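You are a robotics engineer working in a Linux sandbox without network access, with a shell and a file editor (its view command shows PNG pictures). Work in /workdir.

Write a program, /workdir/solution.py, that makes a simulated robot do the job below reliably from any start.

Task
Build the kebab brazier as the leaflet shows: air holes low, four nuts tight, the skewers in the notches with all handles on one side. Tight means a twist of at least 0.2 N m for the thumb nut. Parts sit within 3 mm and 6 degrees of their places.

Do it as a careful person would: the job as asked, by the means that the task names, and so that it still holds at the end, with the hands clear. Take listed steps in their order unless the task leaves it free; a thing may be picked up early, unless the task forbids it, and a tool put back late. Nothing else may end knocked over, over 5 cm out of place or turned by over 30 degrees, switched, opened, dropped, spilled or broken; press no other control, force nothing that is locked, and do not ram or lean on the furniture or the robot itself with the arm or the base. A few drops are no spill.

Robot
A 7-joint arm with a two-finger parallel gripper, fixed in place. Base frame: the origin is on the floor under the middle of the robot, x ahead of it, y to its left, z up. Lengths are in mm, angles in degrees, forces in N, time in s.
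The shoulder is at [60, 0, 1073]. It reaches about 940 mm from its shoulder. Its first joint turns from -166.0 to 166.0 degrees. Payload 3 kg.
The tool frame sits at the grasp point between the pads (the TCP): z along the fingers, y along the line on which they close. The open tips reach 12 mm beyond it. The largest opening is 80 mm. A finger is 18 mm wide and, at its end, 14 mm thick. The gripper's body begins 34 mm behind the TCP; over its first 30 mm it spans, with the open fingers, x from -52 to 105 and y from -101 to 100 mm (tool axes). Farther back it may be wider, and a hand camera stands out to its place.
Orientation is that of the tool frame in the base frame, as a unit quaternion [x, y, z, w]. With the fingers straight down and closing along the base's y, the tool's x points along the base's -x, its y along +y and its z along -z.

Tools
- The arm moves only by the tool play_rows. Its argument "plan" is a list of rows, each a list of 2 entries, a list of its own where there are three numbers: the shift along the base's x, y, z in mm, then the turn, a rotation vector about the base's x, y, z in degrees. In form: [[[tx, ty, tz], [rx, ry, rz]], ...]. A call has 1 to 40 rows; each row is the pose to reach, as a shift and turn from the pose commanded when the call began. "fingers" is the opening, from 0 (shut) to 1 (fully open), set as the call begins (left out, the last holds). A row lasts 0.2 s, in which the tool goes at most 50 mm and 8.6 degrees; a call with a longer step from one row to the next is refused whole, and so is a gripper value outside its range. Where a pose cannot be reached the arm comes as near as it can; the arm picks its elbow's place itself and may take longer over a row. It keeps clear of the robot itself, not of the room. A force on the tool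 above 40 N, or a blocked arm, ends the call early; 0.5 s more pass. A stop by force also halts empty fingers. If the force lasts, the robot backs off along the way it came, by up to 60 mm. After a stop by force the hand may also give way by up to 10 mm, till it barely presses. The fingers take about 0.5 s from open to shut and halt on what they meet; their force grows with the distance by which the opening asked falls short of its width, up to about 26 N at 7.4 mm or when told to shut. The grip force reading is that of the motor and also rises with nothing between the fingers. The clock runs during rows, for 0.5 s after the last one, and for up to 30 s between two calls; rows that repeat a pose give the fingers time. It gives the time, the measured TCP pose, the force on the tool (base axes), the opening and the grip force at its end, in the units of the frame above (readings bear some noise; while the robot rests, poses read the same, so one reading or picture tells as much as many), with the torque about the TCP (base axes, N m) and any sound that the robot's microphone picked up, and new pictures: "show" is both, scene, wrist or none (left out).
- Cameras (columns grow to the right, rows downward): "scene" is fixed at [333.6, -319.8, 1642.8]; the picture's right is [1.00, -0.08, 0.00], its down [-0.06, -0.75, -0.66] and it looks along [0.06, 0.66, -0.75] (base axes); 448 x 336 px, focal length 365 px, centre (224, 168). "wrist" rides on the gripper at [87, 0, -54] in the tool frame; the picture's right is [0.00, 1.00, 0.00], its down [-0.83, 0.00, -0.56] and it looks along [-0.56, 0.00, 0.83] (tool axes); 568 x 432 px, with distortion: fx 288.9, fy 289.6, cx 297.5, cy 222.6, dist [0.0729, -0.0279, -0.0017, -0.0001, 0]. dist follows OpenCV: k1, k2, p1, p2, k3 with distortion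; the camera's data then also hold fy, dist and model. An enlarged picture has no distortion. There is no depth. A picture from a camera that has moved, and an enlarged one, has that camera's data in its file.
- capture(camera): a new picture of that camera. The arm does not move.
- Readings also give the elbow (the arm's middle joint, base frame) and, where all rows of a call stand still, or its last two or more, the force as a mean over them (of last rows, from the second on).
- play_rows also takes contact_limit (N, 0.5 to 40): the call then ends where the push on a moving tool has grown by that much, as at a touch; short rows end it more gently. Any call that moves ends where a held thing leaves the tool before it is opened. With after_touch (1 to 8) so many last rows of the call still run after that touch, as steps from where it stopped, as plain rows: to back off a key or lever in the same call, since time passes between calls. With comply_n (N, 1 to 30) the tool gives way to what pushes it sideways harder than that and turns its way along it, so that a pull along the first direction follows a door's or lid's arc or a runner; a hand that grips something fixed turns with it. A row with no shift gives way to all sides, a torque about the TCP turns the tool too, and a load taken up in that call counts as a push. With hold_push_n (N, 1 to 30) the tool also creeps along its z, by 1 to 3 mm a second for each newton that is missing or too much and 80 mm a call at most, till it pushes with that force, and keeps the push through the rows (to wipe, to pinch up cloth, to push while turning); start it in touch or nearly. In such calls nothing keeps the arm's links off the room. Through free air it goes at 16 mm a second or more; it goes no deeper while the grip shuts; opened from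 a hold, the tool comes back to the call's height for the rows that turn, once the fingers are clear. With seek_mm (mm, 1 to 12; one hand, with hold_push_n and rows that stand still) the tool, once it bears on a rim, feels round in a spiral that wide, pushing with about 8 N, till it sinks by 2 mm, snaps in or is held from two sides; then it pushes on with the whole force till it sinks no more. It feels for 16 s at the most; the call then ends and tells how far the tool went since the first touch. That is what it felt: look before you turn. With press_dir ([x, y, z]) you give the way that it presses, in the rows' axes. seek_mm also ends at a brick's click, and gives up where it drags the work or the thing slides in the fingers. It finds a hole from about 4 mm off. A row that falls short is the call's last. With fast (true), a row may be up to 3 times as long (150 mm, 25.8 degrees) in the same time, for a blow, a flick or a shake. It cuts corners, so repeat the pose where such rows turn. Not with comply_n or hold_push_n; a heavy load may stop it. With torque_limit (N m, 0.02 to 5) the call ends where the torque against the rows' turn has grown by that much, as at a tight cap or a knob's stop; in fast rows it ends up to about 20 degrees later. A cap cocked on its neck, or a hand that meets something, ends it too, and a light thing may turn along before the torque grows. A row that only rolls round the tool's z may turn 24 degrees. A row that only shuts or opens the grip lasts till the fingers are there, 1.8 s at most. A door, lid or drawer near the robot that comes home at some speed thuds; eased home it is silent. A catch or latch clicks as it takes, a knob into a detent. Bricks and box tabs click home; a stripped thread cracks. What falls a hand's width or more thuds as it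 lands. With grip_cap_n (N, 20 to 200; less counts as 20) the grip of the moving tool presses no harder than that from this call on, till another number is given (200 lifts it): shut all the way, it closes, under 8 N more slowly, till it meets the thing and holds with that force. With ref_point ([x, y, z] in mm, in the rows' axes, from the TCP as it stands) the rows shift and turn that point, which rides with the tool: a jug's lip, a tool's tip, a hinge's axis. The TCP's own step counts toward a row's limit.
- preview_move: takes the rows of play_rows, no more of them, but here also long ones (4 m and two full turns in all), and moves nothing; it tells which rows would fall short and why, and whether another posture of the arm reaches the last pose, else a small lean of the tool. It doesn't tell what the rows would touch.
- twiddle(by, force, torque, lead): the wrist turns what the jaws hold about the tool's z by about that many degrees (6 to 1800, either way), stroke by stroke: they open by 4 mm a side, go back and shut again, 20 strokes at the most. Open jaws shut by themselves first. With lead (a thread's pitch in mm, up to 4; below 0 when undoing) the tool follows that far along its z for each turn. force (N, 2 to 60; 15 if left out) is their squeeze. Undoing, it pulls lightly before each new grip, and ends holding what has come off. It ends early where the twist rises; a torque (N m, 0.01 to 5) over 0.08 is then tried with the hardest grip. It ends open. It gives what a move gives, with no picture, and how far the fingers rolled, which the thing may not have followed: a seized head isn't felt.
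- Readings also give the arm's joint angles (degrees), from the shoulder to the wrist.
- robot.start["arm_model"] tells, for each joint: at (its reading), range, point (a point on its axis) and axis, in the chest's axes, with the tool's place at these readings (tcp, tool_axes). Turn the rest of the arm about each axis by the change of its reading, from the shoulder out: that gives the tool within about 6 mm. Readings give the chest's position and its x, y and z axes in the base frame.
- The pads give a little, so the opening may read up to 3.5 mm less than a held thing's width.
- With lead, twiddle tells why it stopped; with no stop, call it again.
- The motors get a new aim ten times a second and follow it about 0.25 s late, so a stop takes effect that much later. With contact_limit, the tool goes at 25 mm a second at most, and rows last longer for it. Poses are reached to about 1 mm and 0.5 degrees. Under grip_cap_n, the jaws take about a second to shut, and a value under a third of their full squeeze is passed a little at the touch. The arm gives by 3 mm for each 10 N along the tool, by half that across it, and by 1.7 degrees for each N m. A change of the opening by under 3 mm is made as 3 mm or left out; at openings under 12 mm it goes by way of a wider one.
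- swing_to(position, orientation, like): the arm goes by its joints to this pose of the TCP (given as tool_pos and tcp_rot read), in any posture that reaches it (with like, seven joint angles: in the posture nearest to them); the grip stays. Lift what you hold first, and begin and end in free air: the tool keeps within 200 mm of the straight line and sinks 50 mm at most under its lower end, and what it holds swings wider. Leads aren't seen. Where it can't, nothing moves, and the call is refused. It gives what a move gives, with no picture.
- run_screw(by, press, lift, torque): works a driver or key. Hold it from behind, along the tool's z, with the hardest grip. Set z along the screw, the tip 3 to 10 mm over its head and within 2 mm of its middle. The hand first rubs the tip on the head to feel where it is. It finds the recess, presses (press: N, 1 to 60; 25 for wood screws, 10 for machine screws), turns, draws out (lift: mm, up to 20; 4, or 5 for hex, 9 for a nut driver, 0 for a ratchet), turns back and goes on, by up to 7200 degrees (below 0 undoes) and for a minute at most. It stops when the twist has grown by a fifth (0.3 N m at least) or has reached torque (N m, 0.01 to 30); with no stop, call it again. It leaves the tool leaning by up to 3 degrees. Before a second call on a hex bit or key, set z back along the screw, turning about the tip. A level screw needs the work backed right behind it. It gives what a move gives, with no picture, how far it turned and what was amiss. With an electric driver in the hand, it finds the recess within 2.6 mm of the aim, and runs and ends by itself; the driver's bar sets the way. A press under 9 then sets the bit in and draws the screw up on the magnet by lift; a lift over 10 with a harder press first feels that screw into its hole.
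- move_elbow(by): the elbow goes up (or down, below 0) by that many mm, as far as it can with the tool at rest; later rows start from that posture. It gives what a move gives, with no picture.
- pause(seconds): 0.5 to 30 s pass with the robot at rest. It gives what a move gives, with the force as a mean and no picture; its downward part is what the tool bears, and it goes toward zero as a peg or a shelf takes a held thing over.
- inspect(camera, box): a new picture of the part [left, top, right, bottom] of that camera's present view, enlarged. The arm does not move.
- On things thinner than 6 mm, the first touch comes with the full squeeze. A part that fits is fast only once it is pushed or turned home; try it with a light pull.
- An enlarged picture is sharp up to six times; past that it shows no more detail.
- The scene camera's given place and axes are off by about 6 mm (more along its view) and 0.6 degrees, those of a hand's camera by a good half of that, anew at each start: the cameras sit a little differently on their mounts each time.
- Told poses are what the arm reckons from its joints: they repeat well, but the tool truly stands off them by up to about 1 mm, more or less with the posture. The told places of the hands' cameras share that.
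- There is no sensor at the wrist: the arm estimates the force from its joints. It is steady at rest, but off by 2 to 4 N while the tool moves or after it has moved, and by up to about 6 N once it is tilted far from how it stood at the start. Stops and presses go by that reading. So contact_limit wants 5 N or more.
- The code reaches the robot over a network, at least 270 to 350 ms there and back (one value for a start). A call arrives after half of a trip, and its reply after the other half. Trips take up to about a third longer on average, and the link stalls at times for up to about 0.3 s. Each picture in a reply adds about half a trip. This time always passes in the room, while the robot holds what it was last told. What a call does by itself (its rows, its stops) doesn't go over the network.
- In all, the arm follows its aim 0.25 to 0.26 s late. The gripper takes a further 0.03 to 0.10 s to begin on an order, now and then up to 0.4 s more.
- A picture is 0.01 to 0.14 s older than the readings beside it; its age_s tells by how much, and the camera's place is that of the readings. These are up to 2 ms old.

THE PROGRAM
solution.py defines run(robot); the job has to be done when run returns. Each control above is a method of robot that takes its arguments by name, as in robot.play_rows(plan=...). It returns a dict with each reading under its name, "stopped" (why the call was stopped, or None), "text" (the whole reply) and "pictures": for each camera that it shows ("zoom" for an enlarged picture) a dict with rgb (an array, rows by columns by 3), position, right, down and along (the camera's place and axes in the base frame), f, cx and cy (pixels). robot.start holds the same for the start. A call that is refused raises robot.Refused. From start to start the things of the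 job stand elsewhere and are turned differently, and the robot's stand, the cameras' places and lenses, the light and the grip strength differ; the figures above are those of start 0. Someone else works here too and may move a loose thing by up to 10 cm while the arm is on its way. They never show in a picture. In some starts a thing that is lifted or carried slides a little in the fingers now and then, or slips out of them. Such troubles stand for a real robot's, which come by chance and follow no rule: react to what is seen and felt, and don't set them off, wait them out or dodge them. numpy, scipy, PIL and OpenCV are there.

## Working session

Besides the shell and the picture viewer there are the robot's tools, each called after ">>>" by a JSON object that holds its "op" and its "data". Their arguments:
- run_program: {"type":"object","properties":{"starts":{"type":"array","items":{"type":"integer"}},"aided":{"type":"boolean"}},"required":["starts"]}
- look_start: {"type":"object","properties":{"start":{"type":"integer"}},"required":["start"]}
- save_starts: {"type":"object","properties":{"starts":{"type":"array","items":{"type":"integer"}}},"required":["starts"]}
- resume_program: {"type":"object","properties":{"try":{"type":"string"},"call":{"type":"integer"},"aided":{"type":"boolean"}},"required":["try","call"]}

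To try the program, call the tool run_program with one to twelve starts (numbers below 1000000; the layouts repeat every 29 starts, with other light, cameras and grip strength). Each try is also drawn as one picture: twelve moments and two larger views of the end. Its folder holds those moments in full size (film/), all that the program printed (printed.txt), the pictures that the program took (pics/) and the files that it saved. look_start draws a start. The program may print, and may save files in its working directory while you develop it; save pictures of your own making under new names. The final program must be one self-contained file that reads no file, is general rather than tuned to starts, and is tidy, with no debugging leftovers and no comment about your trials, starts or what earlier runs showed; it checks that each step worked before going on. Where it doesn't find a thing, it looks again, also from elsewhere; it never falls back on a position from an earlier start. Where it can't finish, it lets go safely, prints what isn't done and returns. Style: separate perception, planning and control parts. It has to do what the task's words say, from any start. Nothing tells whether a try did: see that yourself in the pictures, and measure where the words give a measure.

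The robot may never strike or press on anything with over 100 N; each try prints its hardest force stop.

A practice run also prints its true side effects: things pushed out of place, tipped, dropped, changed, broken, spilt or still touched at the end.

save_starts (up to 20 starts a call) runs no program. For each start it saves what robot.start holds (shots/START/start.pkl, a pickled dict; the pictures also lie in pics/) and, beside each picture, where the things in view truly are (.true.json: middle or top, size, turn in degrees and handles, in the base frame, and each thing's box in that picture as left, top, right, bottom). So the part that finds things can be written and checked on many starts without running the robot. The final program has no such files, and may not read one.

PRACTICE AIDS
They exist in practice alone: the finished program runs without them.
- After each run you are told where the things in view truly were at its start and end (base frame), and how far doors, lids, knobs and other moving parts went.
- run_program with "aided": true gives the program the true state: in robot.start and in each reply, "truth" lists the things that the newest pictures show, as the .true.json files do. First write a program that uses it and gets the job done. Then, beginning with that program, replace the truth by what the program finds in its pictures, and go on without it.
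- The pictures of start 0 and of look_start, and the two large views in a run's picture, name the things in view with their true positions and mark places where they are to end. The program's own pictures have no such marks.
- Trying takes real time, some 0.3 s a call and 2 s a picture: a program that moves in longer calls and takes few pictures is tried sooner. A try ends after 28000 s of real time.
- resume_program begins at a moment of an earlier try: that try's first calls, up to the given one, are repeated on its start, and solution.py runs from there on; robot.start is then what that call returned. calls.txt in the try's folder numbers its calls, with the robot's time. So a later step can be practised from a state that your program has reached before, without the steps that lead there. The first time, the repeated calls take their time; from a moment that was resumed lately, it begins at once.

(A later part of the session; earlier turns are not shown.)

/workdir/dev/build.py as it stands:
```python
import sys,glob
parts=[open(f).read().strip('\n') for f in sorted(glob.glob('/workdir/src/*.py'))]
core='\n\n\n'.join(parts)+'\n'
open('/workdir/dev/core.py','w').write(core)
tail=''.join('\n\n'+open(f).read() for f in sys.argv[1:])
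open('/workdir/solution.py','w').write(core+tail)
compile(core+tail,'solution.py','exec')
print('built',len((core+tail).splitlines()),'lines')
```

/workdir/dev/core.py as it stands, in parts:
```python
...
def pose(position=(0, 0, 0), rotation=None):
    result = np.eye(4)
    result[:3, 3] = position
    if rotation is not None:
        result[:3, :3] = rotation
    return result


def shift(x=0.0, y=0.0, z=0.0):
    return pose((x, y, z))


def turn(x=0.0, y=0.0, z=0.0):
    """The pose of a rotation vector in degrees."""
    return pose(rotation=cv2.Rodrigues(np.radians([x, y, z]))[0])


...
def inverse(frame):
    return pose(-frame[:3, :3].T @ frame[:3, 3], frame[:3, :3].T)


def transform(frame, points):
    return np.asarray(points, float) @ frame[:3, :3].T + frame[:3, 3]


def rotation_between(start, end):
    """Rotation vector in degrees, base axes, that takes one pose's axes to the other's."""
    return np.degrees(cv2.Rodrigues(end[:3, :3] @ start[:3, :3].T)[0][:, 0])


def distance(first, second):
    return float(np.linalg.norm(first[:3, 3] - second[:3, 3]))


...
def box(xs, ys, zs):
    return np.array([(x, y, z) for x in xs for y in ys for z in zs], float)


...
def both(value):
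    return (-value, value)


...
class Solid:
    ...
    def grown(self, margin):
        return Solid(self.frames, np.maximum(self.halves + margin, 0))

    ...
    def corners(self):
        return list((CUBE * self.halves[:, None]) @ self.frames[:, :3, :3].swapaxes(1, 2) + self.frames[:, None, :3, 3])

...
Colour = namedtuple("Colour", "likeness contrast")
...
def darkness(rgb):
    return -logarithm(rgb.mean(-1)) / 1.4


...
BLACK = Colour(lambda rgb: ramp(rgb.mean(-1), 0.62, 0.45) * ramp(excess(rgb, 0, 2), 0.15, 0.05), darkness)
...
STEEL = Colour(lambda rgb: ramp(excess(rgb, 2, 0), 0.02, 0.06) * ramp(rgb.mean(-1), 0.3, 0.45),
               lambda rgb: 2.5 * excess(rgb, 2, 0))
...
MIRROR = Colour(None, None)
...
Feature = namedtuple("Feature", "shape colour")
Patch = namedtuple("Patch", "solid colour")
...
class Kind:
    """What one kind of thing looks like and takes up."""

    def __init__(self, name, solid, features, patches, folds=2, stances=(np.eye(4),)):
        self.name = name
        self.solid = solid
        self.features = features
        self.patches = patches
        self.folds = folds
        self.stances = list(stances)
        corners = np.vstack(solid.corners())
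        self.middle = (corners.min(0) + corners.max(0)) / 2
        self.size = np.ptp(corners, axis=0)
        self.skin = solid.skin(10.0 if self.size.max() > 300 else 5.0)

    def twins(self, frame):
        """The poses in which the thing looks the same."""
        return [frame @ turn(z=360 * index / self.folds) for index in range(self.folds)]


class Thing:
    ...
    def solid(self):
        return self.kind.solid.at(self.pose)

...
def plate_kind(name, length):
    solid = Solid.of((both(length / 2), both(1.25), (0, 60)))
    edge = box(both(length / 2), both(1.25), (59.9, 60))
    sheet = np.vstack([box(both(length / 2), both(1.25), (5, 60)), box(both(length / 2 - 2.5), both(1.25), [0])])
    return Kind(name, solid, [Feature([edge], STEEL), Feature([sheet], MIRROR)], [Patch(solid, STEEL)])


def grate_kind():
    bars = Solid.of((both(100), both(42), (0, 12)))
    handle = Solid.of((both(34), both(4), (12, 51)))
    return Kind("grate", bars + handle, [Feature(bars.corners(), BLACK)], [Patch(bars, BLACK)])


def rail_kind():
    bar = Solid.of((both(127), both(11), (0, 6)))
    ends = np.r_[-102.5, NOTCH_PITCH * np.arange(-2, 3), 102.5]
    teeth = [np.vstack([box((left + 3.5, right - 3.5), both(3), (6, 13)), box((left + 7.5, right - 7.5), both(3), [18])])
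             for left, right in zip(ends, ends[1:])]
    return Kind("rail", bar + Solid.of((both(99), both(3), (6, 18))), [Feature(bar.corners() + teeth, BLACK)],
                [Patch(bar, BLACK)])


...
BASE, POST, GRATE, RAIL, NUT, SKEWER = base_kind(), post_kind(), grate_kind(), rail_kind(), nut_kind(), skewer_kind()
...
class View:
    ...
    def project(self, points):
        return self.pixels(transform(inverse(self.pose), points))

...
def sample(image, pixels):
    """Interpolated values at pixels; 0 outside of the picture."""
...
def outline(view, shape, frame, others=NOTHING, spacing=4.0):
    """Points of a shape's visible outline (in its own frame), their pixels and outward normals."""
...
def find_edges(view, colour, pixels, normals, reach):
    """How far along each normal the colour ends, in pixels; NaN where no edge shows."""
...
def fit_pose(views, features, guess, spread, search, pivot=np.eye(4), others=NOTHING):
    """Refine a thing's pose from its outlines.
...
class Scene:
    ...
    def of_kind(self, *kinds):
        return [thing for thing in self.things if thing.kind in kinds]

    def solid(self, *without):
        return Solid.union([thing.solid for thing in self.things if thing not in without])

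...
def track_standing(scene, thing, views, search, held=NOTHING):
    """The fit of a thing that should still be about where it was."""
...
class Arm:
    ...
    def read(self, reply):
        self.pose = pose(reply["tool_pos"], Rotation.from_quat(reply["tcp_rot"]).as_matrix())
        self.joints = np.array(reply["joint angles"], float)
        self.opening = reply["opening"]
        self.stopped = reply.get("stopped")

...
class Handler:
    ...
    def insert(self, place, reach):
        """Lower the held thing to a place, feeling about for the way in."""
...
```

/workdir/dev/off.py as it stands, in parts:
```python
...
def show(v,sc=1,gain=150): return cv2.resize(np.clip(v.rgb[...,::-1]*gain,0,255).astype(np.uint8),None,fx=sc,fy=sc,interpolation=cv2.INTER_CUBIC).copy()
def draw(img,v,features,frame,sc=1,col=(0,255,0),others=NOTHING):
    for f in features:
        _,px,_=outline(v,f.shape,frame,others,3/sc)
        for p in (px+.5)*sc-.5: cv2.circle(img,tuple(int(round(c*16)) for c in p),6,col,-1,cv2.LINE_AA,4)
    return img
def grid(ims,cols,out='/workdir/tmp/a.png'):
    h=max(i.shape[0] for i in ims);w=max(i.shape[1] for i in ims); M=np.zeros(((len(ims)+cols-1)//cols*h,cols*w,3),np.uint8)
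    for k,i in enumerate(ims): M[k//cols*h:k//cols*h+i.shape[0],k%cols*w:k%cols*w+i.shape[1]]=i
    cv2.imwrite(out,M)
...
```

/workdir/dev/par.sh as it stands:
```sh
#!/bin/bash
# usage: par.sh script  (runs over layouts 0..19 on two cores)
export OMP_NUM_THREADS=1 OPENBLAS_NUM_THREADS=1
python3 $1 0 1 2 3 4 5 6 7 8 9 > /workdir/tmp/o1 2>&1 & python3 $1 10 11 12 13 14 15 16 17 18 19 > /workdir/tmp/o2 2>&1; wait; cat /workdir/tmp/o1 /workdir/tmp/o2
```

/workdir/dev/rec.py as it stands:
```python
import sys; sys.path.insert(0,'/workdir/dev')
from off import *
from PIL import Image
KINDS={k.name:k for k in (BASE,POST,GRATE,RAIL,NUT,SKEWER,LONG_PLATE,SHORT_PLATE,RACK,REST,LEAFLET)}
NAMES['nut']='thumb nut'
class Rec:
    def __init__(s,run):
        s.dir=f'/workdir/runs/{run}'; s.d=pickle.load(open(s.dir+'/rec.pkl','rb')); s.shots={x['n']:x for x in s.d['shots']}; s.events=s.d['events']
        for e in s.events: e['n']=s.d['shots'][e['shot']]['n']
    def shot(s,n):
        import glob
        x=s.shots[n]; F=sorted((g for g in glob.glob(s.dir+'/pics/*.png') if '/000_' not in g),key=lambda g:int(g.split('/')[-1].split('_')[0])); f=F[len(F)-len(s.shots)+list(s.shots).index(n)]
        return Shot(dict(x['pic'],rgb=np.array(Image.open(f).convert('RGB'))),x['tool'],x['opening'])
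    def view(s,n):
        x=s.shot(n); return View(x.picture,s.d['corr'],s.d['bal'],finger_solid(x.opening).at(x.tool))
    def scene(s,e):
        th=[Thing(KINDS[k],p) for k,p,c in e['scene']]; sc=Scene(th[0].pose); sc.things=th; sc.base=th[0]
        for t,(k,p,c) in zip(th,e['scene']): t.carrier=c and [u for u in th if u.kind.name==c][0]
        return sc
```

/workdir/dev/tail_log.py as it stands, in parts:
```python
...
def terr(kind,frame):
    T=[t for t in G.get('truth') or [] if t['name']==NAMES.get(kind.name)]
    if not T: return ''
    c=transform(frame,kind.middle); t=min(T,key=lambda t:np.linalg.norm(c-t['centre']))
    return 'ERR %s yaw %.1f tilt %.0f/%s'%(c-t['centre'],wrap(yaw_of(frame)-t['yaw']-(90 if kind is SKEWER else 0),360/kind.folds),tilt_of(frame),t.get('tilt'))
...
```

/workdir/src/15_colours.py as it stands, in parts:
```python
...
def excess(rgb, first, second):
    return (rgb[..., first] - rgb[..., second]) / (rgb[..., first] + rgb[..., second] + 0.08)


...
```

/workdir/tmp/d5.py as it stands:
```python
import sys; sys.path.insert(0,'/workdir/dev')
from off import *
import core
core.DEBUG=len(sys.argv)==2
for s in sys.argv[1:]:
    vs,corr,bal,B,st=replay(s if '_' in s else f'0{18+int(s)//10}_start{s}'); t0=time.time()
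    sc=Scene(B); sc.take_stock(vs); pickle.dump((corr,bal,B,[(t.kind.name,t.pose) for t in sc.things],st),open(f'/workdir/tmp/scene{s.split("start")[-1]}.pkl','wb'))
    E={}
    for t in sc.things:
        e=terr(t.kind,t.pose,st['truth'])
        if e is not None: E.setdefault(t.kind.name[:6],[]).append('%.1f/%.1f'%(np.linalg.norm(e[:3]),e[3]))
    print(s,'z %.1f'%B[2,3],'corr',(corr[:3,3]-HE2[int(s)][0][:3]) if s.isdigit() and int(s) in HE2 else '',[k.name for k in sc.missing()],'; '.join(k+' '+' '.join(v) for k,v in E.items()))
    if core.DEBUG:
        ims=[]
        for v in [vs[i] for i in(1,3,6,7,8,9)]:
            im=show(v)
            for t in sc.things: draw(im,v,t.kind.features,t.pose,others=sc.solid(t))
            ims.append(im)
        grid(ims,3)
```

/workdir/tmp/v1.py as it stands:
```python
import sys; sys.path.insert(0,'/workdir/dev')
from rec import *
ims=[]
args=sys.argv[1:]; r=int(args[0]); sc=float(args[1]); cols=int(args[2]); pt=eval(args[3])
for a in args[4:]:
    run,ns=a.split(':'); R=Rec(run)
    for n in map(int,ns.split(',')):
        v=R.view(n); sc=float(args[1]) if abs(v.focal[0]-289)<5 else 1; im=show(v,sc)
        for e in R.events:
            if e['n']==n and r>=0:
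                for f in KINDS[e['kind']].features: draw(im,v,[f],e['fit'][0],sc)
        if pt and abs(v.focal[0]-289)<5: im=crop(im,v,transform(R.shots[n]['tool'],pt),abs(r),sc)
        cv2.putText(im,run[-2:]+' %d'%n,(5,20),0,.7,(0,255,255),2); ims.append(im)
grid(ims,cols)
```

View /workdir/tmp/a.png

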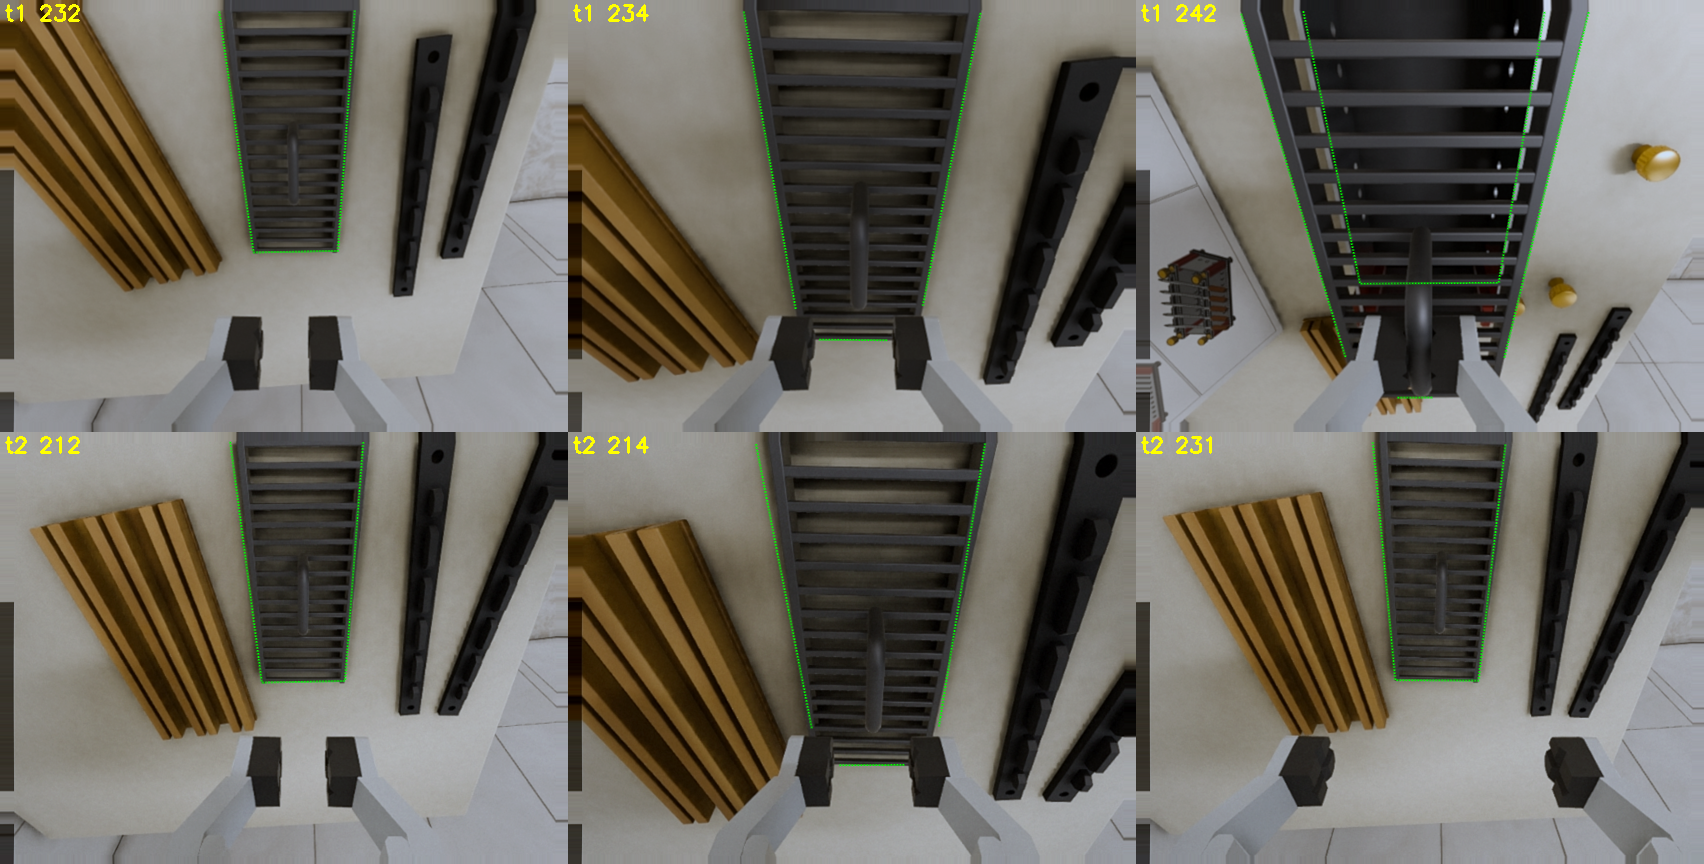

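```bash
cd /workdir; cat > tmp/g1.py <<'E'
import sys; sys.path.insert(0,'/workdir/dev')
from rec import *
R=Rec('023_start1')
IRON=Colour(None,lambda rgb:-rgb.mean(-1))
E={e['n']:e for e in R.events if e['kind']=='grate'}
v=R.view(244); P=E[244]['guess']
P=fit_pose([v],[Feature(GRATE.features[0].shape,IRON)],P,(0,1,1,0,1,1),3).pose
# rectify at z=11
ims=[]
for n,pp in ((244,P),(234,E[234]['fit'][0]),(249,E[249]['guess'])):
    v=R.view(n)
    xs=np.arange(-105,105,.2); ys=np.arange(-50,50,.2)
    g=np.stack(np.meshgrid(xs,ys),-1); pts=np.concatenate([g,np.full(g.shape[:2]+(1,),12.)],-1)
    im=sample(v.rgb,v.project(transform(pp,pts))); im=np.clip(np.sqrt(np.maximum(im[...,::-1],0))*280,0,255).astype(np.uint8).copy()
    for i in range(-8,9): cv2.line(im,(int((i*12+105)*5),240),(int((i*12+105)*5),260),(0,255,0))
    for y in(-42,-38,38,42): cv2.line(im,(500,int((y+50)*5)),(550,int((y+50)*5)),(0,255,0))
    ims.append(im)
grid(ims,1)
E
python3 tmp/g1.py
```

```text
(no output)
```

View /workdir/tmp/a.png

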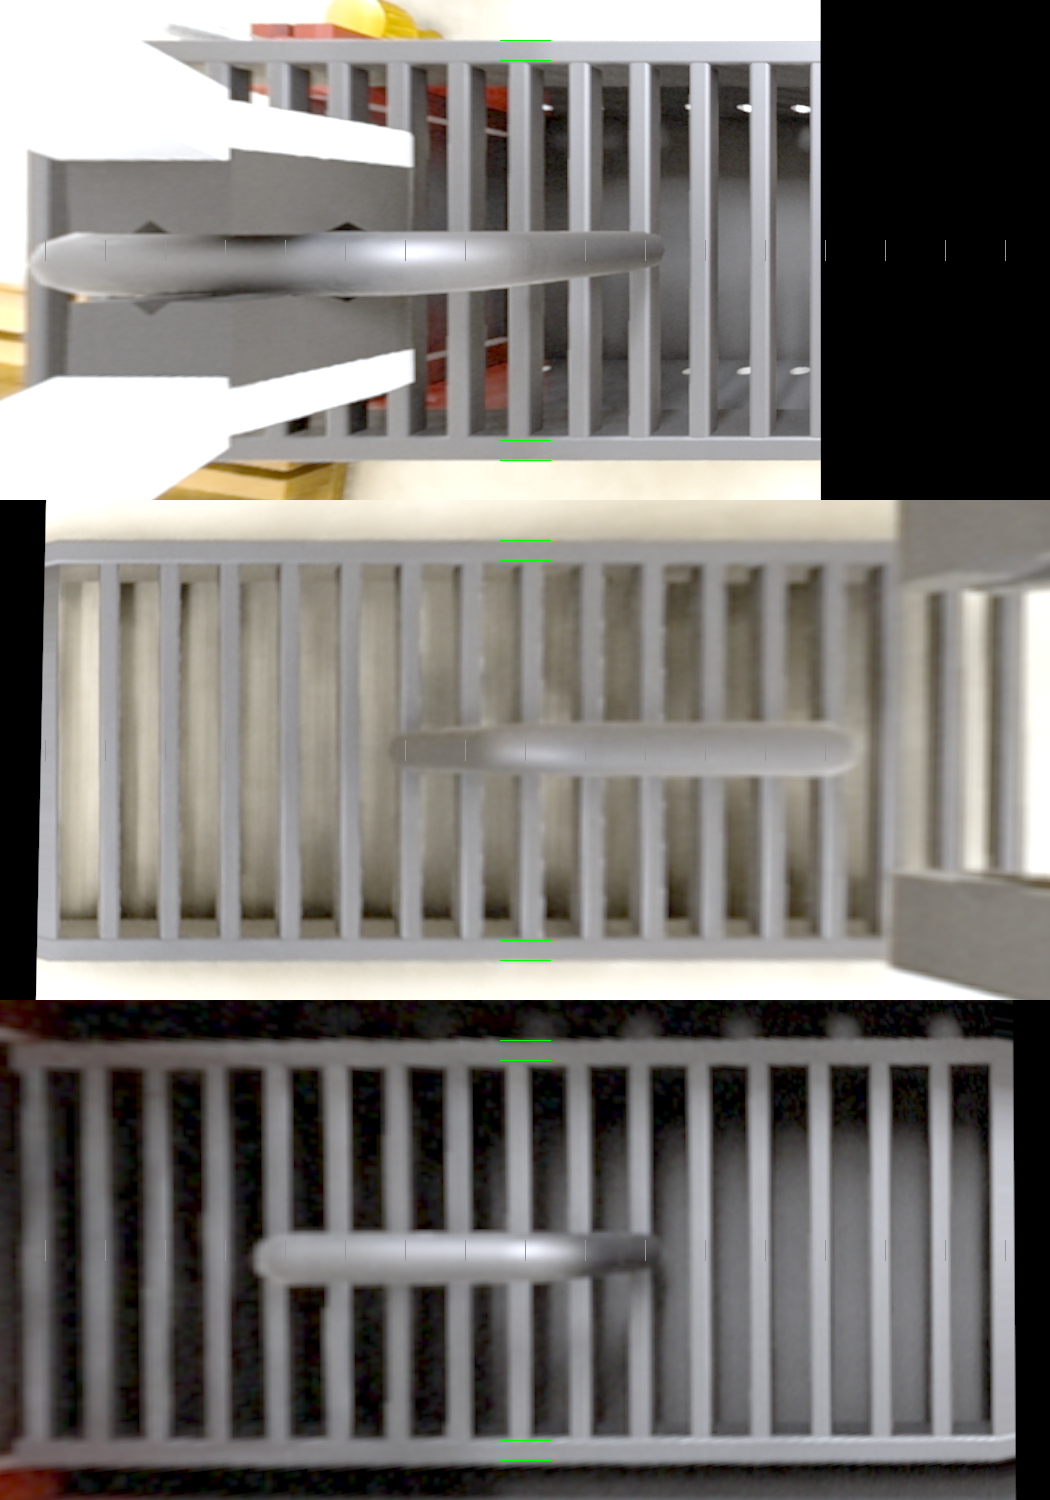

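```bash
cd /workdir; python3 - <<'E'
import re
def sub(f,a,b,n=1):
    s=open(f).read(); assert a in s,(f,a); open(f,'w').write(s.replace(a,b,n))
sub('src/15_colours.py','INK = ','IRON = Colour(BLACK.likeness, lambda rgb: -rgb.mean(-1))\nSHEEN = Colour(None, lambda rgb: -2 * darkness(rgb))\nINK = ')
sub('src/20_parts.py','''    """What one kind of thing looks like and takes up."""

    def __init__(self, name, solid, features, patches, folds=2, stances=(np.eye(4),)):
        self.name = name
        self.solid = solid
        self.features = features
''','''    """What one kind of thing takes up, and what shows of it: features over the table, details over the base."""

    def __init__(self, name, solid, features, patches, folds=2, stances=(np.eye(4),), details=None):
        self.name = name
        self.solid = solid
        self.features = features
        self.details = details or features
''')
sub('src/20_parts.py','''    return Kind(name, solid, [Feature([edge], STEEL), Feature([sheet], MIRROR)], [Patch(solid, STEEL)])''',
'''    return Kind(name, solid, [Feature([edge], STEEL), Feature([sheet], MIRROR)], [Patch(solid, STEEL)],
                details=[Feature([edge], MIRROR), Feature([sheet], MIRROR)])''')
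sub('src/20_parts.py','''    return Kind("grate", bars + handle, [Feature(bars.corners(), BLACK)], [Patch(bars, BLACK)])''',
'''    tops = [box((x - 2, x + 2), both(37.5), [12]) for x in range(-84, 85, 12)]
    return Kind("grate", bars + handle, [Feature(bars.corners(), IRON)], [Patch(bars, BLACK)],
                details=[Feature(tops, SHEEN), Feature(bars.corners(), MIRROR)])''')
sub('src/20_parts.py','''                [Patch(bar, BLACK)])''','''                [Patch(bar, BLACK)], details=[Feature(bar.corners(), MIRROR), Feature(teeth, SHEEN)])''')
E
python3 dev/build.py; cat > tmp/g2.py <<'E'
import sys; sys.path.insert(0,'/workdir/dev')
from rec import *
import core
def six(a,b):
    d=inverse(a)@b; return np.r_[d[:3,3],rotation_between(np.eye(4),d)]
kind=sys.argv[1]; K=KINDS[kind]; ims=[]
for run in sys.argv[2:]:
    R=Rec(run); ih=None
    for e in R.events:
        if e['kind']!=kind: continue
        v=R.view(e['n']); tool=R.shots[e['n']]['tool']; tr=R.shots[e['n']]['truth'] or []
        if e['what']=='standing':
            ih=None; sc=R.scene(e); th=min(sc.of_kind(K),key=lambda t:distance(t.pose,e['guess'])); th.pose=e['guess']; f=track_standing(sc,th,[v],5); d=six(th.pose,f.pose)
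        elif e['what']=='held':
            if ih is None: ih=inverse(tool)@e['guess']
            P=tool@ih; piv=inverse(ih)
            fs=[fit_pose([v],K.details,tool@shift(z=sl)@turn(y=sw)@ih,(1.5,.5,2,.5,3,.5),3,piv) for sw,sl in((0,0),(-4,2),(4,2))]; f=max(fs,key=lambda f:f.count); d=six(tool,f.pose@piv)
        else:
            sc=R.scene(e); th=min(sc.of_kind(K),key=lambda t:distance(t.pose,e['guess']))
            f=fit_pose([v],K.details,th.pose,(3,3,0,0,0,1.5),4,pose(K.middle),sc.solid(th).grown(-1)); d=six(th.pose,f.pose)
        print(run[-7:],e['n'],e['what'],'%d/%d'%f[1:],d.round(1),'ERR',terr(K,f.pose,tr))
        if e['what']!='standing' and len(ims)<6: ims.append(draw(show(v,1,300),v,K.details,f.pose))
grid(ims,3)
E
python3 tmp/g2.py grate 023_start1 023_start2 023_start5 023_start8 | cut -c1-130; python3 tmp/g2.py rail 023_start1 023_start2 023_start5 023_start8 | grep -v standing| cut -c1-130
```

```text
built 1835 lines
_start1 232 standing 99/143 [-3.1  1.1  0.   0.   0.   0.1] ERR [ 0.92 -0.91  0.06 -0.23]
_start1 234 standing 162/169 [ 0.7  1.3  0.   0.   0.  -1.1] ERR [ 0.47 -0.31  0.06 -0.13]
_start1 242 held 997/1332 [-0.8 -0.1 -0.6  0.3 -0.2  0.2] ERR [ 0.04  0.31  1.77 -0.35]
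_start1 244 held 1151/1392 [-1.  -0.1 -0.4  0.  -0.2  0.1] ERR [ 0.16  0.44  0.42 -0.25]
_start1 249 seated 983/1093 [-1.2  0.4  0.   0.   0.  -0.3] ERR [-0.89  0.89  0.06 -0.28]
_start2 212 standing 81/141 [-1.2  0.9  0.   0.   0.   0.1] ERR [-0.77 -0.35 -0.13 -0.14]
_start2 214 standing 90/160 [-0.1  1.8  0.   0.   0.  -1.3] ERR [-0.66 -0.41 -0.13 -0.16]
_start2 231 standing 75/141 [-2.6  0.8  0.   0.   0.  -0.4] ERR [ 0.98  0.91 -0.13  1.25]
_start2 233 standing 62/162 [ 0.5  1.7  0.   0.   0.  -0.1] ERR [-0.58  0.21 -0.13  1.12]
_start2 250 standing 76/140 [-2.6  0.   0.   0.   0.   0. ] ERR [ 0.99  0.9  -0.13  1.25]
_start2 252 standing 94/162 [-0.   2.1  0.   0.   0.  -1.4] ERR [-0.45 -0.4  -0.13 -0.14]
_start2 269 standing 74/140 [-3.  -0.3  0.   0.   0.   0.2] ERR [ 1.32  0.97 -0.13  1.23]
_start2 271 standing 90/161 [ 0.3  2.1  0.   0.   0.  -1.4] ERR [-0.51 -0.12 -0.13 -0.15]
_start2 288 standing 75/140 [-3.   0.5  0.   0.   0.   0.2] ERR [ 1.1   0.87 -0.13  1.3 ]
_start2 290 standing 92/162 [ 0.3  2.   0.   0.   0.  -1.5] ERR [-0.49 -0.18 -0.13 -0.17]
_start2 307 standing 75/141 [-2.6  0.7  0.   0.   0.  -0.2] ERR [ 0.95  0.87 -0.13  1.29]
_start2 309 standing 63/161 [0.2 3.9 0.  0.  0.  1.5] ERR [-0.55 -0.06 -0.13  1.06]
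_start2 317 held 954/1254 [-0.4  0.1 -0.9  0.2 -0.2  0.1] ERR [-0.49  0.54  0.58 -0.26]
_start2 319 held 1028/1241 [-0.7  0.1 -0.6  0.1 -0.2  0.1] ERR [-0.63  0.13  0.45 -0.23]
_start2 324 seated 970/1070 [-1.1  0.4  0.   0.   0.  -0.2] ERR [-0.55  0.6  -0.13 -0.16]
_start5 212 standing 84/145 [-1.4  0.6  0.   0.   0.  -0. ] ERR [ 0.49  0.25 -0.7  -0.51]
_start5 214 standing 104/178 [0.1 3.8 0.  0.  0.  0.6] ERR [ 0.41  0.32 -0.7  -0.52]
_start5 222 held 1014/1452 [-0.7 -0.4 -1.   0.1 -0.1  0.2] ERR [-0.21 -0.1   0.34 -0.42]
_start5 224 held 1210/1474 [-0.9 -0.2 -0.9  0.  -0.1  0.1] ERR [ 0.3   0.76  1.16 -0.38]
_start5 229 seated 1002/1138 [-1.4  0.2  0.   0.   0.  -0.2] ERR [ 0.    0.91 -0.7  -0.23]
_start8 247 standing 106/140 [-1.7 -3.3  0.   0.   0.   0. ] ERR [4.22 1.31 0.02 0.18]
_start8 249 standing 75/159 [-0.6  1.7  0.   0.   0.  -0.1] ERR [ 3.57 -0.26  0.02 -0.07]
_start8 257 held 987/1241 [-2.6 -0.1 -0.3  0.1 -0.2  0.2] ERR [ 0.23 -0.12  0.42 -0.25]
_start8 259 held 993/1214 [-2.9  0.   0.  -0.1 -0.1  0.2] ERR [ 0.46  0.01  0.48 -0.24]
_start8 264 seated 975/1069 [-2.5  0.4  0.   0.   0.  -0.2] ERR [ 0.18  0.02  0.02 -0.18]
_start1 262 held 281/335 [-0.3  0.1  0.2  0.3 -0.2 -0. ] ERR [ 0.06  0.12  0.43 -0.14]
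_start1 264 held 278/336 [-0.2  0.1  0.2  0.4 -0.2 -0. ] ERR [ 0.03  0.22 -0.1  -0.16]
_start1 269 seated 294/361 [0.7 0.2 0.  0.  0.  0.1] ERR [ 1.18 -0.7   0.56  0.07]
_start1 282 held 282/334 [-0.4  0.1  0.8  0.5  0.1  0.1] ERR [-0.25  0.28 -0.75 -0.29]
_start1 284 held 277/339 [-0.5  0.3  1.   0.4  0.3  0. ] ERR [-0.13  0.01 -0.15 -0.29]
_start1 290 seated 279/364 [ 0.8 -0.8  0.   0.   0.   0.1] ERR [ 0.79 -1.25  0.56  0.1 ]
_start2 357 held 279/335 [-0.2  0.1  0.8  0.1  0.2 -0.1] ERR [-0.32  0.43 -0.29  0.3 ]
_start2 359 held 273/335 [ 0.1  0.1  0.6  0.2  0.  -0.1] ERR [-0.15 -0.41 -0.19  0.29]
_start2 365 seated 311/370 [-1.7 -0.5  0.   0.   0.  -0. ] ERR [-1.81  1.34  0.37  0.03]
_start2 378 held 276/336 [-1.6  0.2  0.5  0.4  0.1 -0. ] ERR [-2.1   1.81 -0.39 -0.11]
_start2 380 held 265/334 [ 0.4  0.2  0.8  0.2  0.3 -0. ] ERR [-0.54  0.4  -0.56 -0.1 ]
_start2 385 seated 327/373 [-1.5 -0.3  0.   0.   0.  -0.1] ERR [-1.24  1.42  0.37  0.01]
_start5 262 held 263/319 [-1.3 -0.1 -0.2  0.  -0.4 -0.1] ERR [-0.67  1.27  0.22  0.11]
_start5 264 held 262/320 [-1.3 -0.1 -0.3  0.  -0.4 -0.1] ERR [-1.25  1.46  0.01  0.11]
_start5 269 seated 306/388 [-0.6  0.5  0.   0.   0.  -0.1] ERR [-0.35  1.41 -0.2  -0.05]
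_start5 282 held 258/316 [-0.9 -0.3  0.5  0.5  0.1  0. ] ERR [-0.95  1.2  -0.63  0.07]
_start5 284 held 256/329 [-0.8 -0.2  0.1  0.4 -0.2 -0. ] ERR [-0.44  1.18 -0.16 -0.19]
_start5 290 held 259/331 [-0.7 -0.3  0.3  0.4 -0.9  0.1] ERR [-0.52  1.12 -0.62 -0.27]
_start5 296 held 264/331 [-0.9 -0.3  0.4  0.3 -0.3  0. ] ERR [-0.78  0.99 -0.68 -0.46]
_start5 302 held 256/328 [-0.5 -0.2  0.3  0.4 -1.7 -0.1] ERR [-0.36  0.64 -0.69 -0.48]
_start5 307 seated 180/396 [ 2.4  0.3  0.   0.   0.  -0.1] ERR [  1.88  -3.63 -10.2   -1.07]
_start8 277 held 282/335 [-1.8  0.2  1.   0.   0.2  0.1] ERR [ 0.42 -0.95 -0.15  0.17]
_start8 279 held 283/337 [-1.8  0.   1.   0.1  0.2  0.1] ERR [ 0.66 -0.84 -0.47  0.16]
_start8 285 seated 318/372 [-0.2 -1.3  0.   0.   0.  -0.3] ERR [ 0.59 -1.97  0.52 -0.36]
_start8 298 held 273/334 [-1.   0.2  1.4  0.2  0.6  0.1] ERR [ 0.38 -0.47 -0.57  0.02]
_start8 300 held 269/332 [-0.8  0.1  1.2  0.2  0.3  0.1] ERR [ 0.54 -0.37 -0.79  0.02]
_start8 305 seated 308/370 [ 0.6 -0.1  0.   0.   0.   0. ] ERR [ 1.15 -1.46  0.52 -0.01]
```

View /workdir/tmp/a.png

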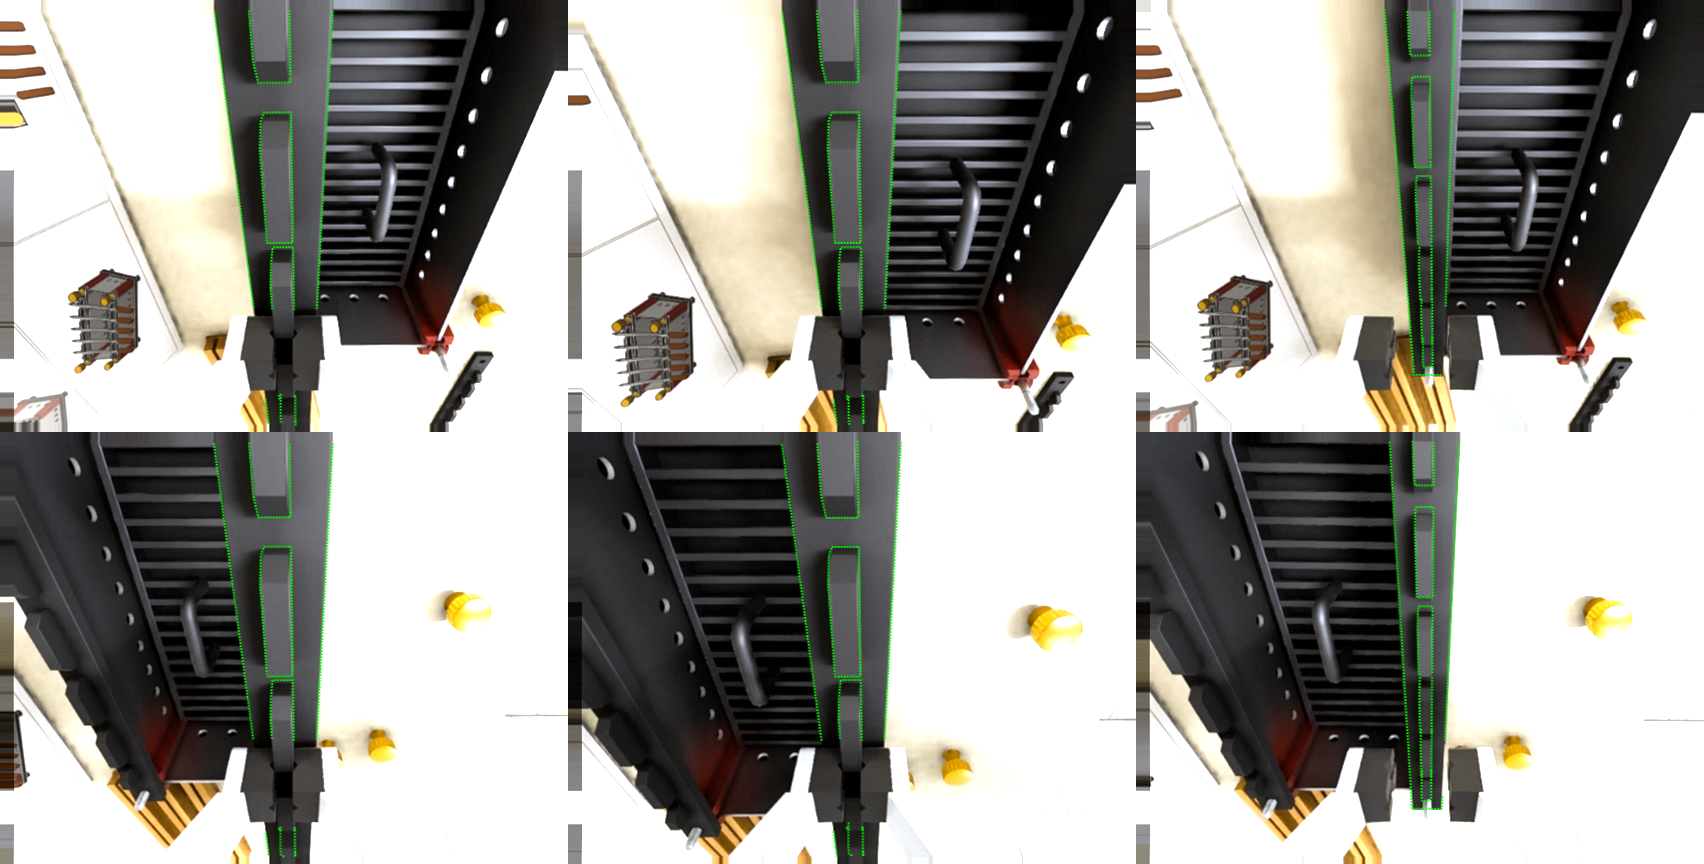

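```bash
cd /workdir; cat > tmp/g3.py <<'E'
import sys; sys.path.insert(0,'/workdir/dev')
from rec import *
ims=[]
for run,n in (('023_start2',214),('023_start8',249)):
    R=Rec(run); e=[e for e in R.events if e['n']==n][0]; v=R.view(n); sc=R.scene(e); th=sc.of_kind(GRATE)[0]; th.pose=e['guess']
    f=track_standing(sc,th,[v],5); im=draw(show(v,2,200),v,GRATE.features,f.pose,2); ims.append(im[:720,250:950])
    pts,px,nr=outline(v,GRATE.features[0].shape,f.pose); o=find_edges(v,IRON,px,nr,5); print(np.c_[pts,o][::8].round(1).tolist())
grid(ims,2)
E
python3 tmp/g3.py
```

```text
[[-91.7, 42.0, 12.0, 0.1], [-81.9, 42.0, 12.0, 0.1], [-71.0, 42.0, 12.0, 0.2], [-58.9, 42.0, 12.0, 0.0], [-45.3, 42.0, 12.0, 0.2], [-29.9, 42.0, 12.0, 0.0], [-12.4, 42.0, 12.0, 0.1], [7.8, 42.0, 12.0, -0.1], [31.3, 42.0, 12.0, -0.0], [100.0, 23.5, 12.0, 0.1], [100.0, -0.2, 12.0, -0.0], [58.1, -42.0, 12.0, nan], [30.4, -42.0, 12.0, nan], [6.9, -42.0, 12.0, nan], [-13.3, -42.0, 12.0, nan], [-30.8, -42.0, 12.0, nan], [-46.2, -42.0, 12.0, nan], [-59.8, -42.0, 12.0, nan], [-71.9, -42.0, 12.0, nan], [-82.8, -42.0, 12.0, nan]]
[[-89.5, 42.0, 12.0, nan], [-79.6, 42.0, 12.0, nan], [-68.6, 42.0, 12.0, nan], [-56.4, 42.0, 12.0, nan], [-42.6, 42.0, 12.0, -4.9], [-27.0, 42.0, 12.0, -4.5], [-9.2, 42.0, 12.0, nan], [11.4, 42.0, 12.0, -3.7], [35.3, 42.0, 12.0, -3.5], [100.0, 23.0, 12.0, -0.0], [100.0, -0.7, 12.0, -0.0], [100.0, -24.3, 12.0, 0.1], [34.0, -42.0, 12.0, nan], [10.2, -42.0, 12.0, -0.0], [-10.1, -42.0, 12.0, -0.5], [-27.8, -42.0, 12.0, -0.1], [-43.2, -42.0, 12.0, -0.1], [-56.9, -42.0, 12.0, 0.2], [-69.0, -42.0, 12.0, 0.6], [-79.9, -42.0, 12.0, -0.1]]
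```

View /workdir/tmp/a.png

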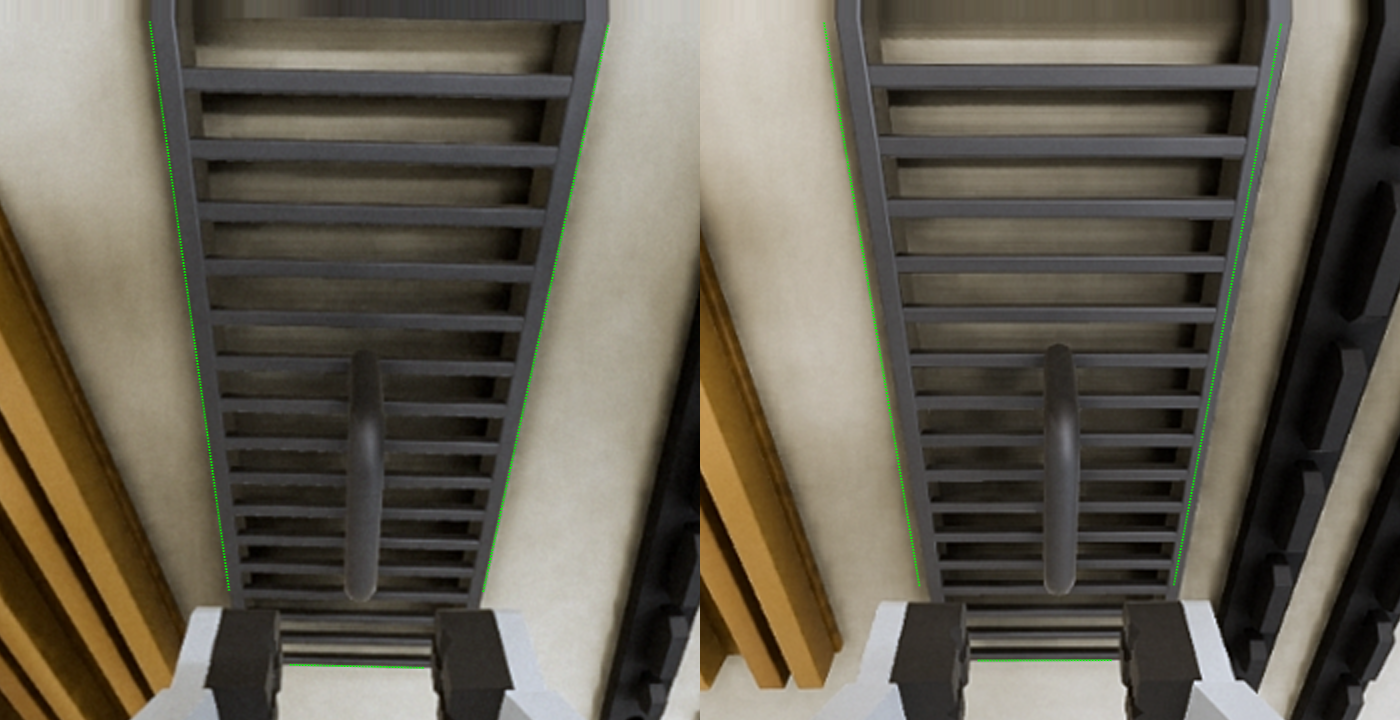

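```bash
cd /workdir; python3 - <<'E'
def sub(f,a,b,n=1):
    s=open(f).read(); assert a in s,(f,a); open(f,'w').write(s.replace(a,b,n))
sub('src/15_colours.py','lambda rgb: -rgb.mean(-1))','lambda rgb: 3 * excess(rgb, 2, 0) + 0.3 * darkness(rgb))')
E
python3 dev/build.py; python3 tmp/g2.py grate 023_start1 023_start2 023_start5 023_start8 | grep standing | cut -c1-130; dev/par.sh tmp/d5.py | cut -c1-220
```

```text
built 1835 lines
_start1 232 standing 122/143 [-3.1  0.9  0.   0.   0.   0.2] ERR [ 1.06 -0.81  0.06 -0.14]
_start1 234 standing 169/169 [ 0.8  1.2  0.   0.   0.  -1.1] ERR [ 0.48 -0.29  0.06 -0.15]
_start2 212 standing 109/141 [-1.2  0.9  0.   0.   0.  -0. ] ERR [-0.71 -0.28 -0.13 -0.23]
_start2 214 standing 154/160 [-0.1  1.7  0.   0.   0.  -1.4] ERR [-0.55 -0.33 -0.13 -0.24]
_start2 231 standing 112/140 [-2.5  2.7  0.   0.   0.  -1.8] ERR [-0.51 -0.23 -0.13 -0.23]
_start2 233 standing 151/161 [ 0.4  1.8  0.   0.   0.  -1.5] ERR [-0.66  0.1  -0.13 -0.25]
_start2 250 standing 116/141 [-2.5  2.   0.   0.   0.  -1.5] ERR [-0.56 -0.36 -0.13 -0.29]
_start2 252 standing 150/161 [-0.   2.   0.   0.   0.  -1.5] ERR [-0.35 -0.32 -0.13 -0.23]
_start2 269 standing 113/141 [-2.9  1.7  0.   0.   0.  -1.3] ERR [-0.27 -0.18 -0.13 -0.24]
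_start2 271 standing 155/162 [ 0.3  1.9  0.   0.   0.  -1.5] ERR [-0.38 -0.01 -0.13 -0.25]
_start2 288 standing 114/141 [-3.   2.3  0.   0.   0.  -1.3] ERR [-0.38 -0.3  -0.13 -0.25]
_start2 290 standing 152/162 [ 0.3  1.8  0.   0.   0.  -1.6] ERR [-0.36 -0.08 -0.13 -0.26]
_start2 307 standing 115/140 [-2.5  2.6  0.   0.   0.  -1.7] ERR [-0.55 -0.28 -0.13 -0.23]
_start2 309 standing 147/162 [0.3 4.  0.  0.  0.  0.2] ERR [-0.66 -0.01 -0.13 -0.26]
_start5 212 standing 106/145 [-1.4  0.5  0.   0.   0.  -0.1] ERR [ 0.58  0.35 -0.7  -0.59]
_start5 214 standing 163/177 [0.1 3.7 0.  0.  0.  0.6] ERR [ 0.54  0.44 -0.7  -0.47]
_start8 247 standing 122/140 [-1.8  0.6  0.   0.   0.  -0.2] ERR [ 1.47 -1.5   0.02 -0.  ]
_start8 249 standing 154/161 [-0.6  3.9  0.   0.   0.   0. ] ERR [ 2.   -1.84  0.02  0.04]
0 z 739.6 corr [0.48 0.78 0.49] [] grate 2.7/0.2; rail 1.1/-0.4 0.6/-0.4; long p 0.6/0.4 0.7/0.4; short  1.0/0.4 1.0/0.4; post 0.7/-0.2 0.8/1.0 1.3/1.0 1.0/-1.2; skewer 2.5/0.6 2.9/0.6 2.5/0.5 2.5/-0.5 2.9/0.1
1 z 740.6 corr [-0.71 -0.8  -0.71] [] grate 2.2/-0.3; rail 1.4/0.0 0.9/0.3; long p 0.8/0.5 0.8/0.5; short  0.7/0.5 0.7/0.5; post 0.7/0.0 1.0/1.2 1.1/2.2 1.2/-1.7; skewer 2.1/0.3 2.7/0.6 1.7/-0.1 2.8/0.2 2.1/0.3
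2 z 740.4 corr [ 0.63 -0.27 -0.31] [] grate 0.6/-0.1; rail 0.8/0.3 0.5/-0.0; long p 1.2/-0.4 0.4/-0.4; short  0.5/-0.4 0.5/-0.4; post 1.0/-0.1 1.1/-0.3 0.6/-0.4 1.4/-0.4; skewer 4.3/-0.5 3.1/0.1 2.4/0.4 2.3/0.0 2.1/0.1
3 z 740.3 corr  [] grate 1.0/0.4; rail 1.0/-0.4 0.9/-0.3; long p 0.7/0.3 1.0/0.3; short  0.8/0.3 0.9/0.3; post 1.0/-0.4 1.0/0.1 0.9/0.1 0.6/1.4; skewer 1.0/-0.1 1.9/-0.1 2.0/-0.2 1.4/-0.2 2.0/0.0
4 z 740.2 corr  [] grate 2.4/-0.5; rail 1.1/0.1 0.9/-0.1; long p 1.3/-0.1 0.4/-0.1; short  0.7/-0.1 0.5/-0.1; post 0.3/-0.4 0.6/1.3 1.3/1.3 0.7/-1.2; skewer 1.9/-0.3 1.5/-0.3 1.2/-0.4 1.1/0.1 2.2/0.2
5 z 739.6 corr [ 0.16 -0.68 -0.88] [] grate 3.0/-0.5; rail 1.0/-0.4 0.9/0.3; long p 0.4/0.1 0.6/0.1; short  0.4/0.1 0.5/0.1; post 0.7/0.4 0.7/-1.3 0.8/0.3 0.7/0.3; skewer 1.7/0.3 1.2/0.0 1.2/-0.2 1.5/-0.2 1.6/-0.2
6 z 740.7 corr  [] grate 2.3/0.2; rail 1.7/0.0 1.4/-0.0; long p 1.0/-0.4 1.5/-0.4; short  1.0/-0.4 1.0/-0.4; post 1.0/-0.9 0.9/0.5 1.2/-0.7 1.2/0.8; skewer 2.0/0.2 2.0/0.2 1.4/0.4 1.8/0.3 1.9/0.4
7 z 740.3 corr [ 0.16 -0.85 -0.56] [] grate 1.2/0.2; rail 1.0/-0.1 0.8/-0.4; long p 0.8/0.4 0.8/0.4; short  0.8/0.4 1.2/0.4; post 0.6/0.3 0.7/-0.9 0.4/-0.3 0.7/1.1; skewer 1.4/-0.1 1.3/0.4 1.3/0.5 1.4/-0.4 0.8/0.3
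8 z 740.5 corr  [] grate 3.0/0.2; rail 2.0/-0.3 1.2/0.4; long p 3.0/-0.4 2.5/-0.4; short  2.4/-0.4 2.3/-0.4; post 1.3/-1.6 1.0/1.0 1.0/1.0 1.8/-0.6; skewer 1.9/-0.4 1.6/-0.4 1.4/0.1 1.8/-0.2 1.8/0.3
9 z 740.0 corr  [] grate 1.7/0.4; rail 0.8/-0.2 0.3/0.3; long p 1.4/-0.0 1.9/-0.0; short  1.6/-0.0 1.4/-0.0; post 1.0/0.7 0.9/-0.6 0.8/-0.3 1.0/-0.0; skewer 0.6/-0.0 0.8/0.0 0.7/-0.2 0.5/-0.1 3.0/-0.4
10 z 740.0 corr [-0.19 -0.99 -0.51] [] grate 3.2/-0.1; rail 2.0/-0.2 1.9/0.3; long p 2.3/-0.2 2.6/-0.2; short  2.0/-0.2 2.1/-0.2; post 0.9/0.4 1.2/-0.5 1.3/0.0 1.2/-0.5; skewer 1.5/0.0 1.6/0.1 1.9/0.2 1.8/-0.3 2.0/0.2
11 z 739.8 corr  [] grate 1.8/-0.0; rail 0.6/-0.4 0.3/-0.3; long p 0.5/0.4 1.0/0.4; short  1.3/0.4 0.6/0.4; post 0.8/-0.8 0.9/1.0 1.1/-0.5 0.4/1.0; skewer 0.5/0.1 0.7/-0.0 0.7/-0.0 1.5/0.8 1.7/0.3
12 z 740.4 corr  [] grate 0.5/-0.4; rail 0.8/-0.5 0.5/-0.0; long p 1.1/-0.3 0.9/-0.3; short  1.0/-0.3 1.5/-0.3; post 0.8/-0.4 0.9/0.9 0.8/-0.9 0.8/-0.6; skewer 1.5/0.4 1.3/-0.2 1.4/-0.2 1.8/-0.2 2.1/-0.1
13 z 739.7 corr  [] grate 2.1/0.3; rail 0.6/-0.4 1.0/-0.7; long p 1.4/-0.2 0.9/-0.2; short  1.6/-0.2 1.6/-0.2; post 0.4/-1.4 0.7/-0.2 0.9/0.5 1.2/-0.8; skewer 1.5/0.3 1.1/0.2 1.2/0.2 1.7/0.2 1.3/-0.3
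14 z 739.8 corr [-0.06 -0.76 -0.13] [] grate 2.2/0.4; rail 0.7/0.1 0.9/-0.1; long p 0.6/0.4 0.9/0.4; short  0.5/0.4 0.8/0.4; post 0.4/-1.1 1.0/0.3 0.3/-1.5 0.6/1.4; skewer 2.1/1.8 1.4/0.2 1.7/0.3 0.5/-0.4 1.6/0.1
15 z 739.5 corr [-0.48 -0.52 -0.44] [] grate 2.0/-0.4; rail 0.8/-0.5 0.8/-0.0; long p 1.2/-0.3 1.2/-0.3; short  0.9/-0.3 1.4/-0.3; post 0.9/0.4 0.6/0.7 0.9/0.7 0.7/0.3; skewer 1.1/0.4 3.5/1.2 1.3/0.4 1.9/0.5 1.3/0.4
16 z 740.1 corr  [] grate 2.4/-0.4; rail 0.7/-0.1 20.9/-0.0; long p 1.1/0.4 0.8/0.4; short  0.8/0.4 0.4/0.4; post 0.1/-0.1 0.8/-1.4 0.7/-1.5 0.6/1.1; skewer 1.1/-0.2 2.1/-0.2 1.5/-0.2 1.7/-0.3 2.8/1.0
17 z 740.5 corr  [] grate 2.6/0.4; rail 1.5/-0.4 1.6/0.4; long p 1.2/-0.2 0.9/-0.2; short  1.2/-0.2 1.5/-0.2; post 1.3/-0.5 1.6/0.3 1.7/-0.7 1.2/-1.0; skewer 2.0/-0.3 1.6/-0.3 1.8/-0.3 2.0/-0.2 1.4/-0.1
18 z 740.2 corr  [] grate 1.1/0.3; rail 0.6/-0.3 0.6/-0.2; long p 1.6/-0.3 1.1/-0.3; short  1.6/-0.3 1.6/-0.3; post 0.4/0.7 0.4/-0.9 0.5/-0.4 1.0/-0.2; skewer 1.3/0.1 1.0/0.1 1.0/0.1 1.1/0.0 0.9/-0.0
19 z 740.6 corr  [] grate 1.7/0.5; rail 0.9/0.2 1.0/-0.1; long p 0.7/0.1 1.2/0.1; short  0.8/0.1 1.1/0.1; post 0.6/-0.2 0.6/-0.3 0.6/-0.1 1.2/-0.3; skewer 1.6/-0.0 1.5/-0.7 1.7/0.1 1.5/0.4 1.7/0.1
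```

```bash
cd /workdir; python3 tmp/d5.py 16 >/dev/null; cp tmp/a.png tmp/b.png; python3 tmp/v1.py 1 1 3 None 023_start1:402,404,414,419,454,499
```

```text
(no output)
```

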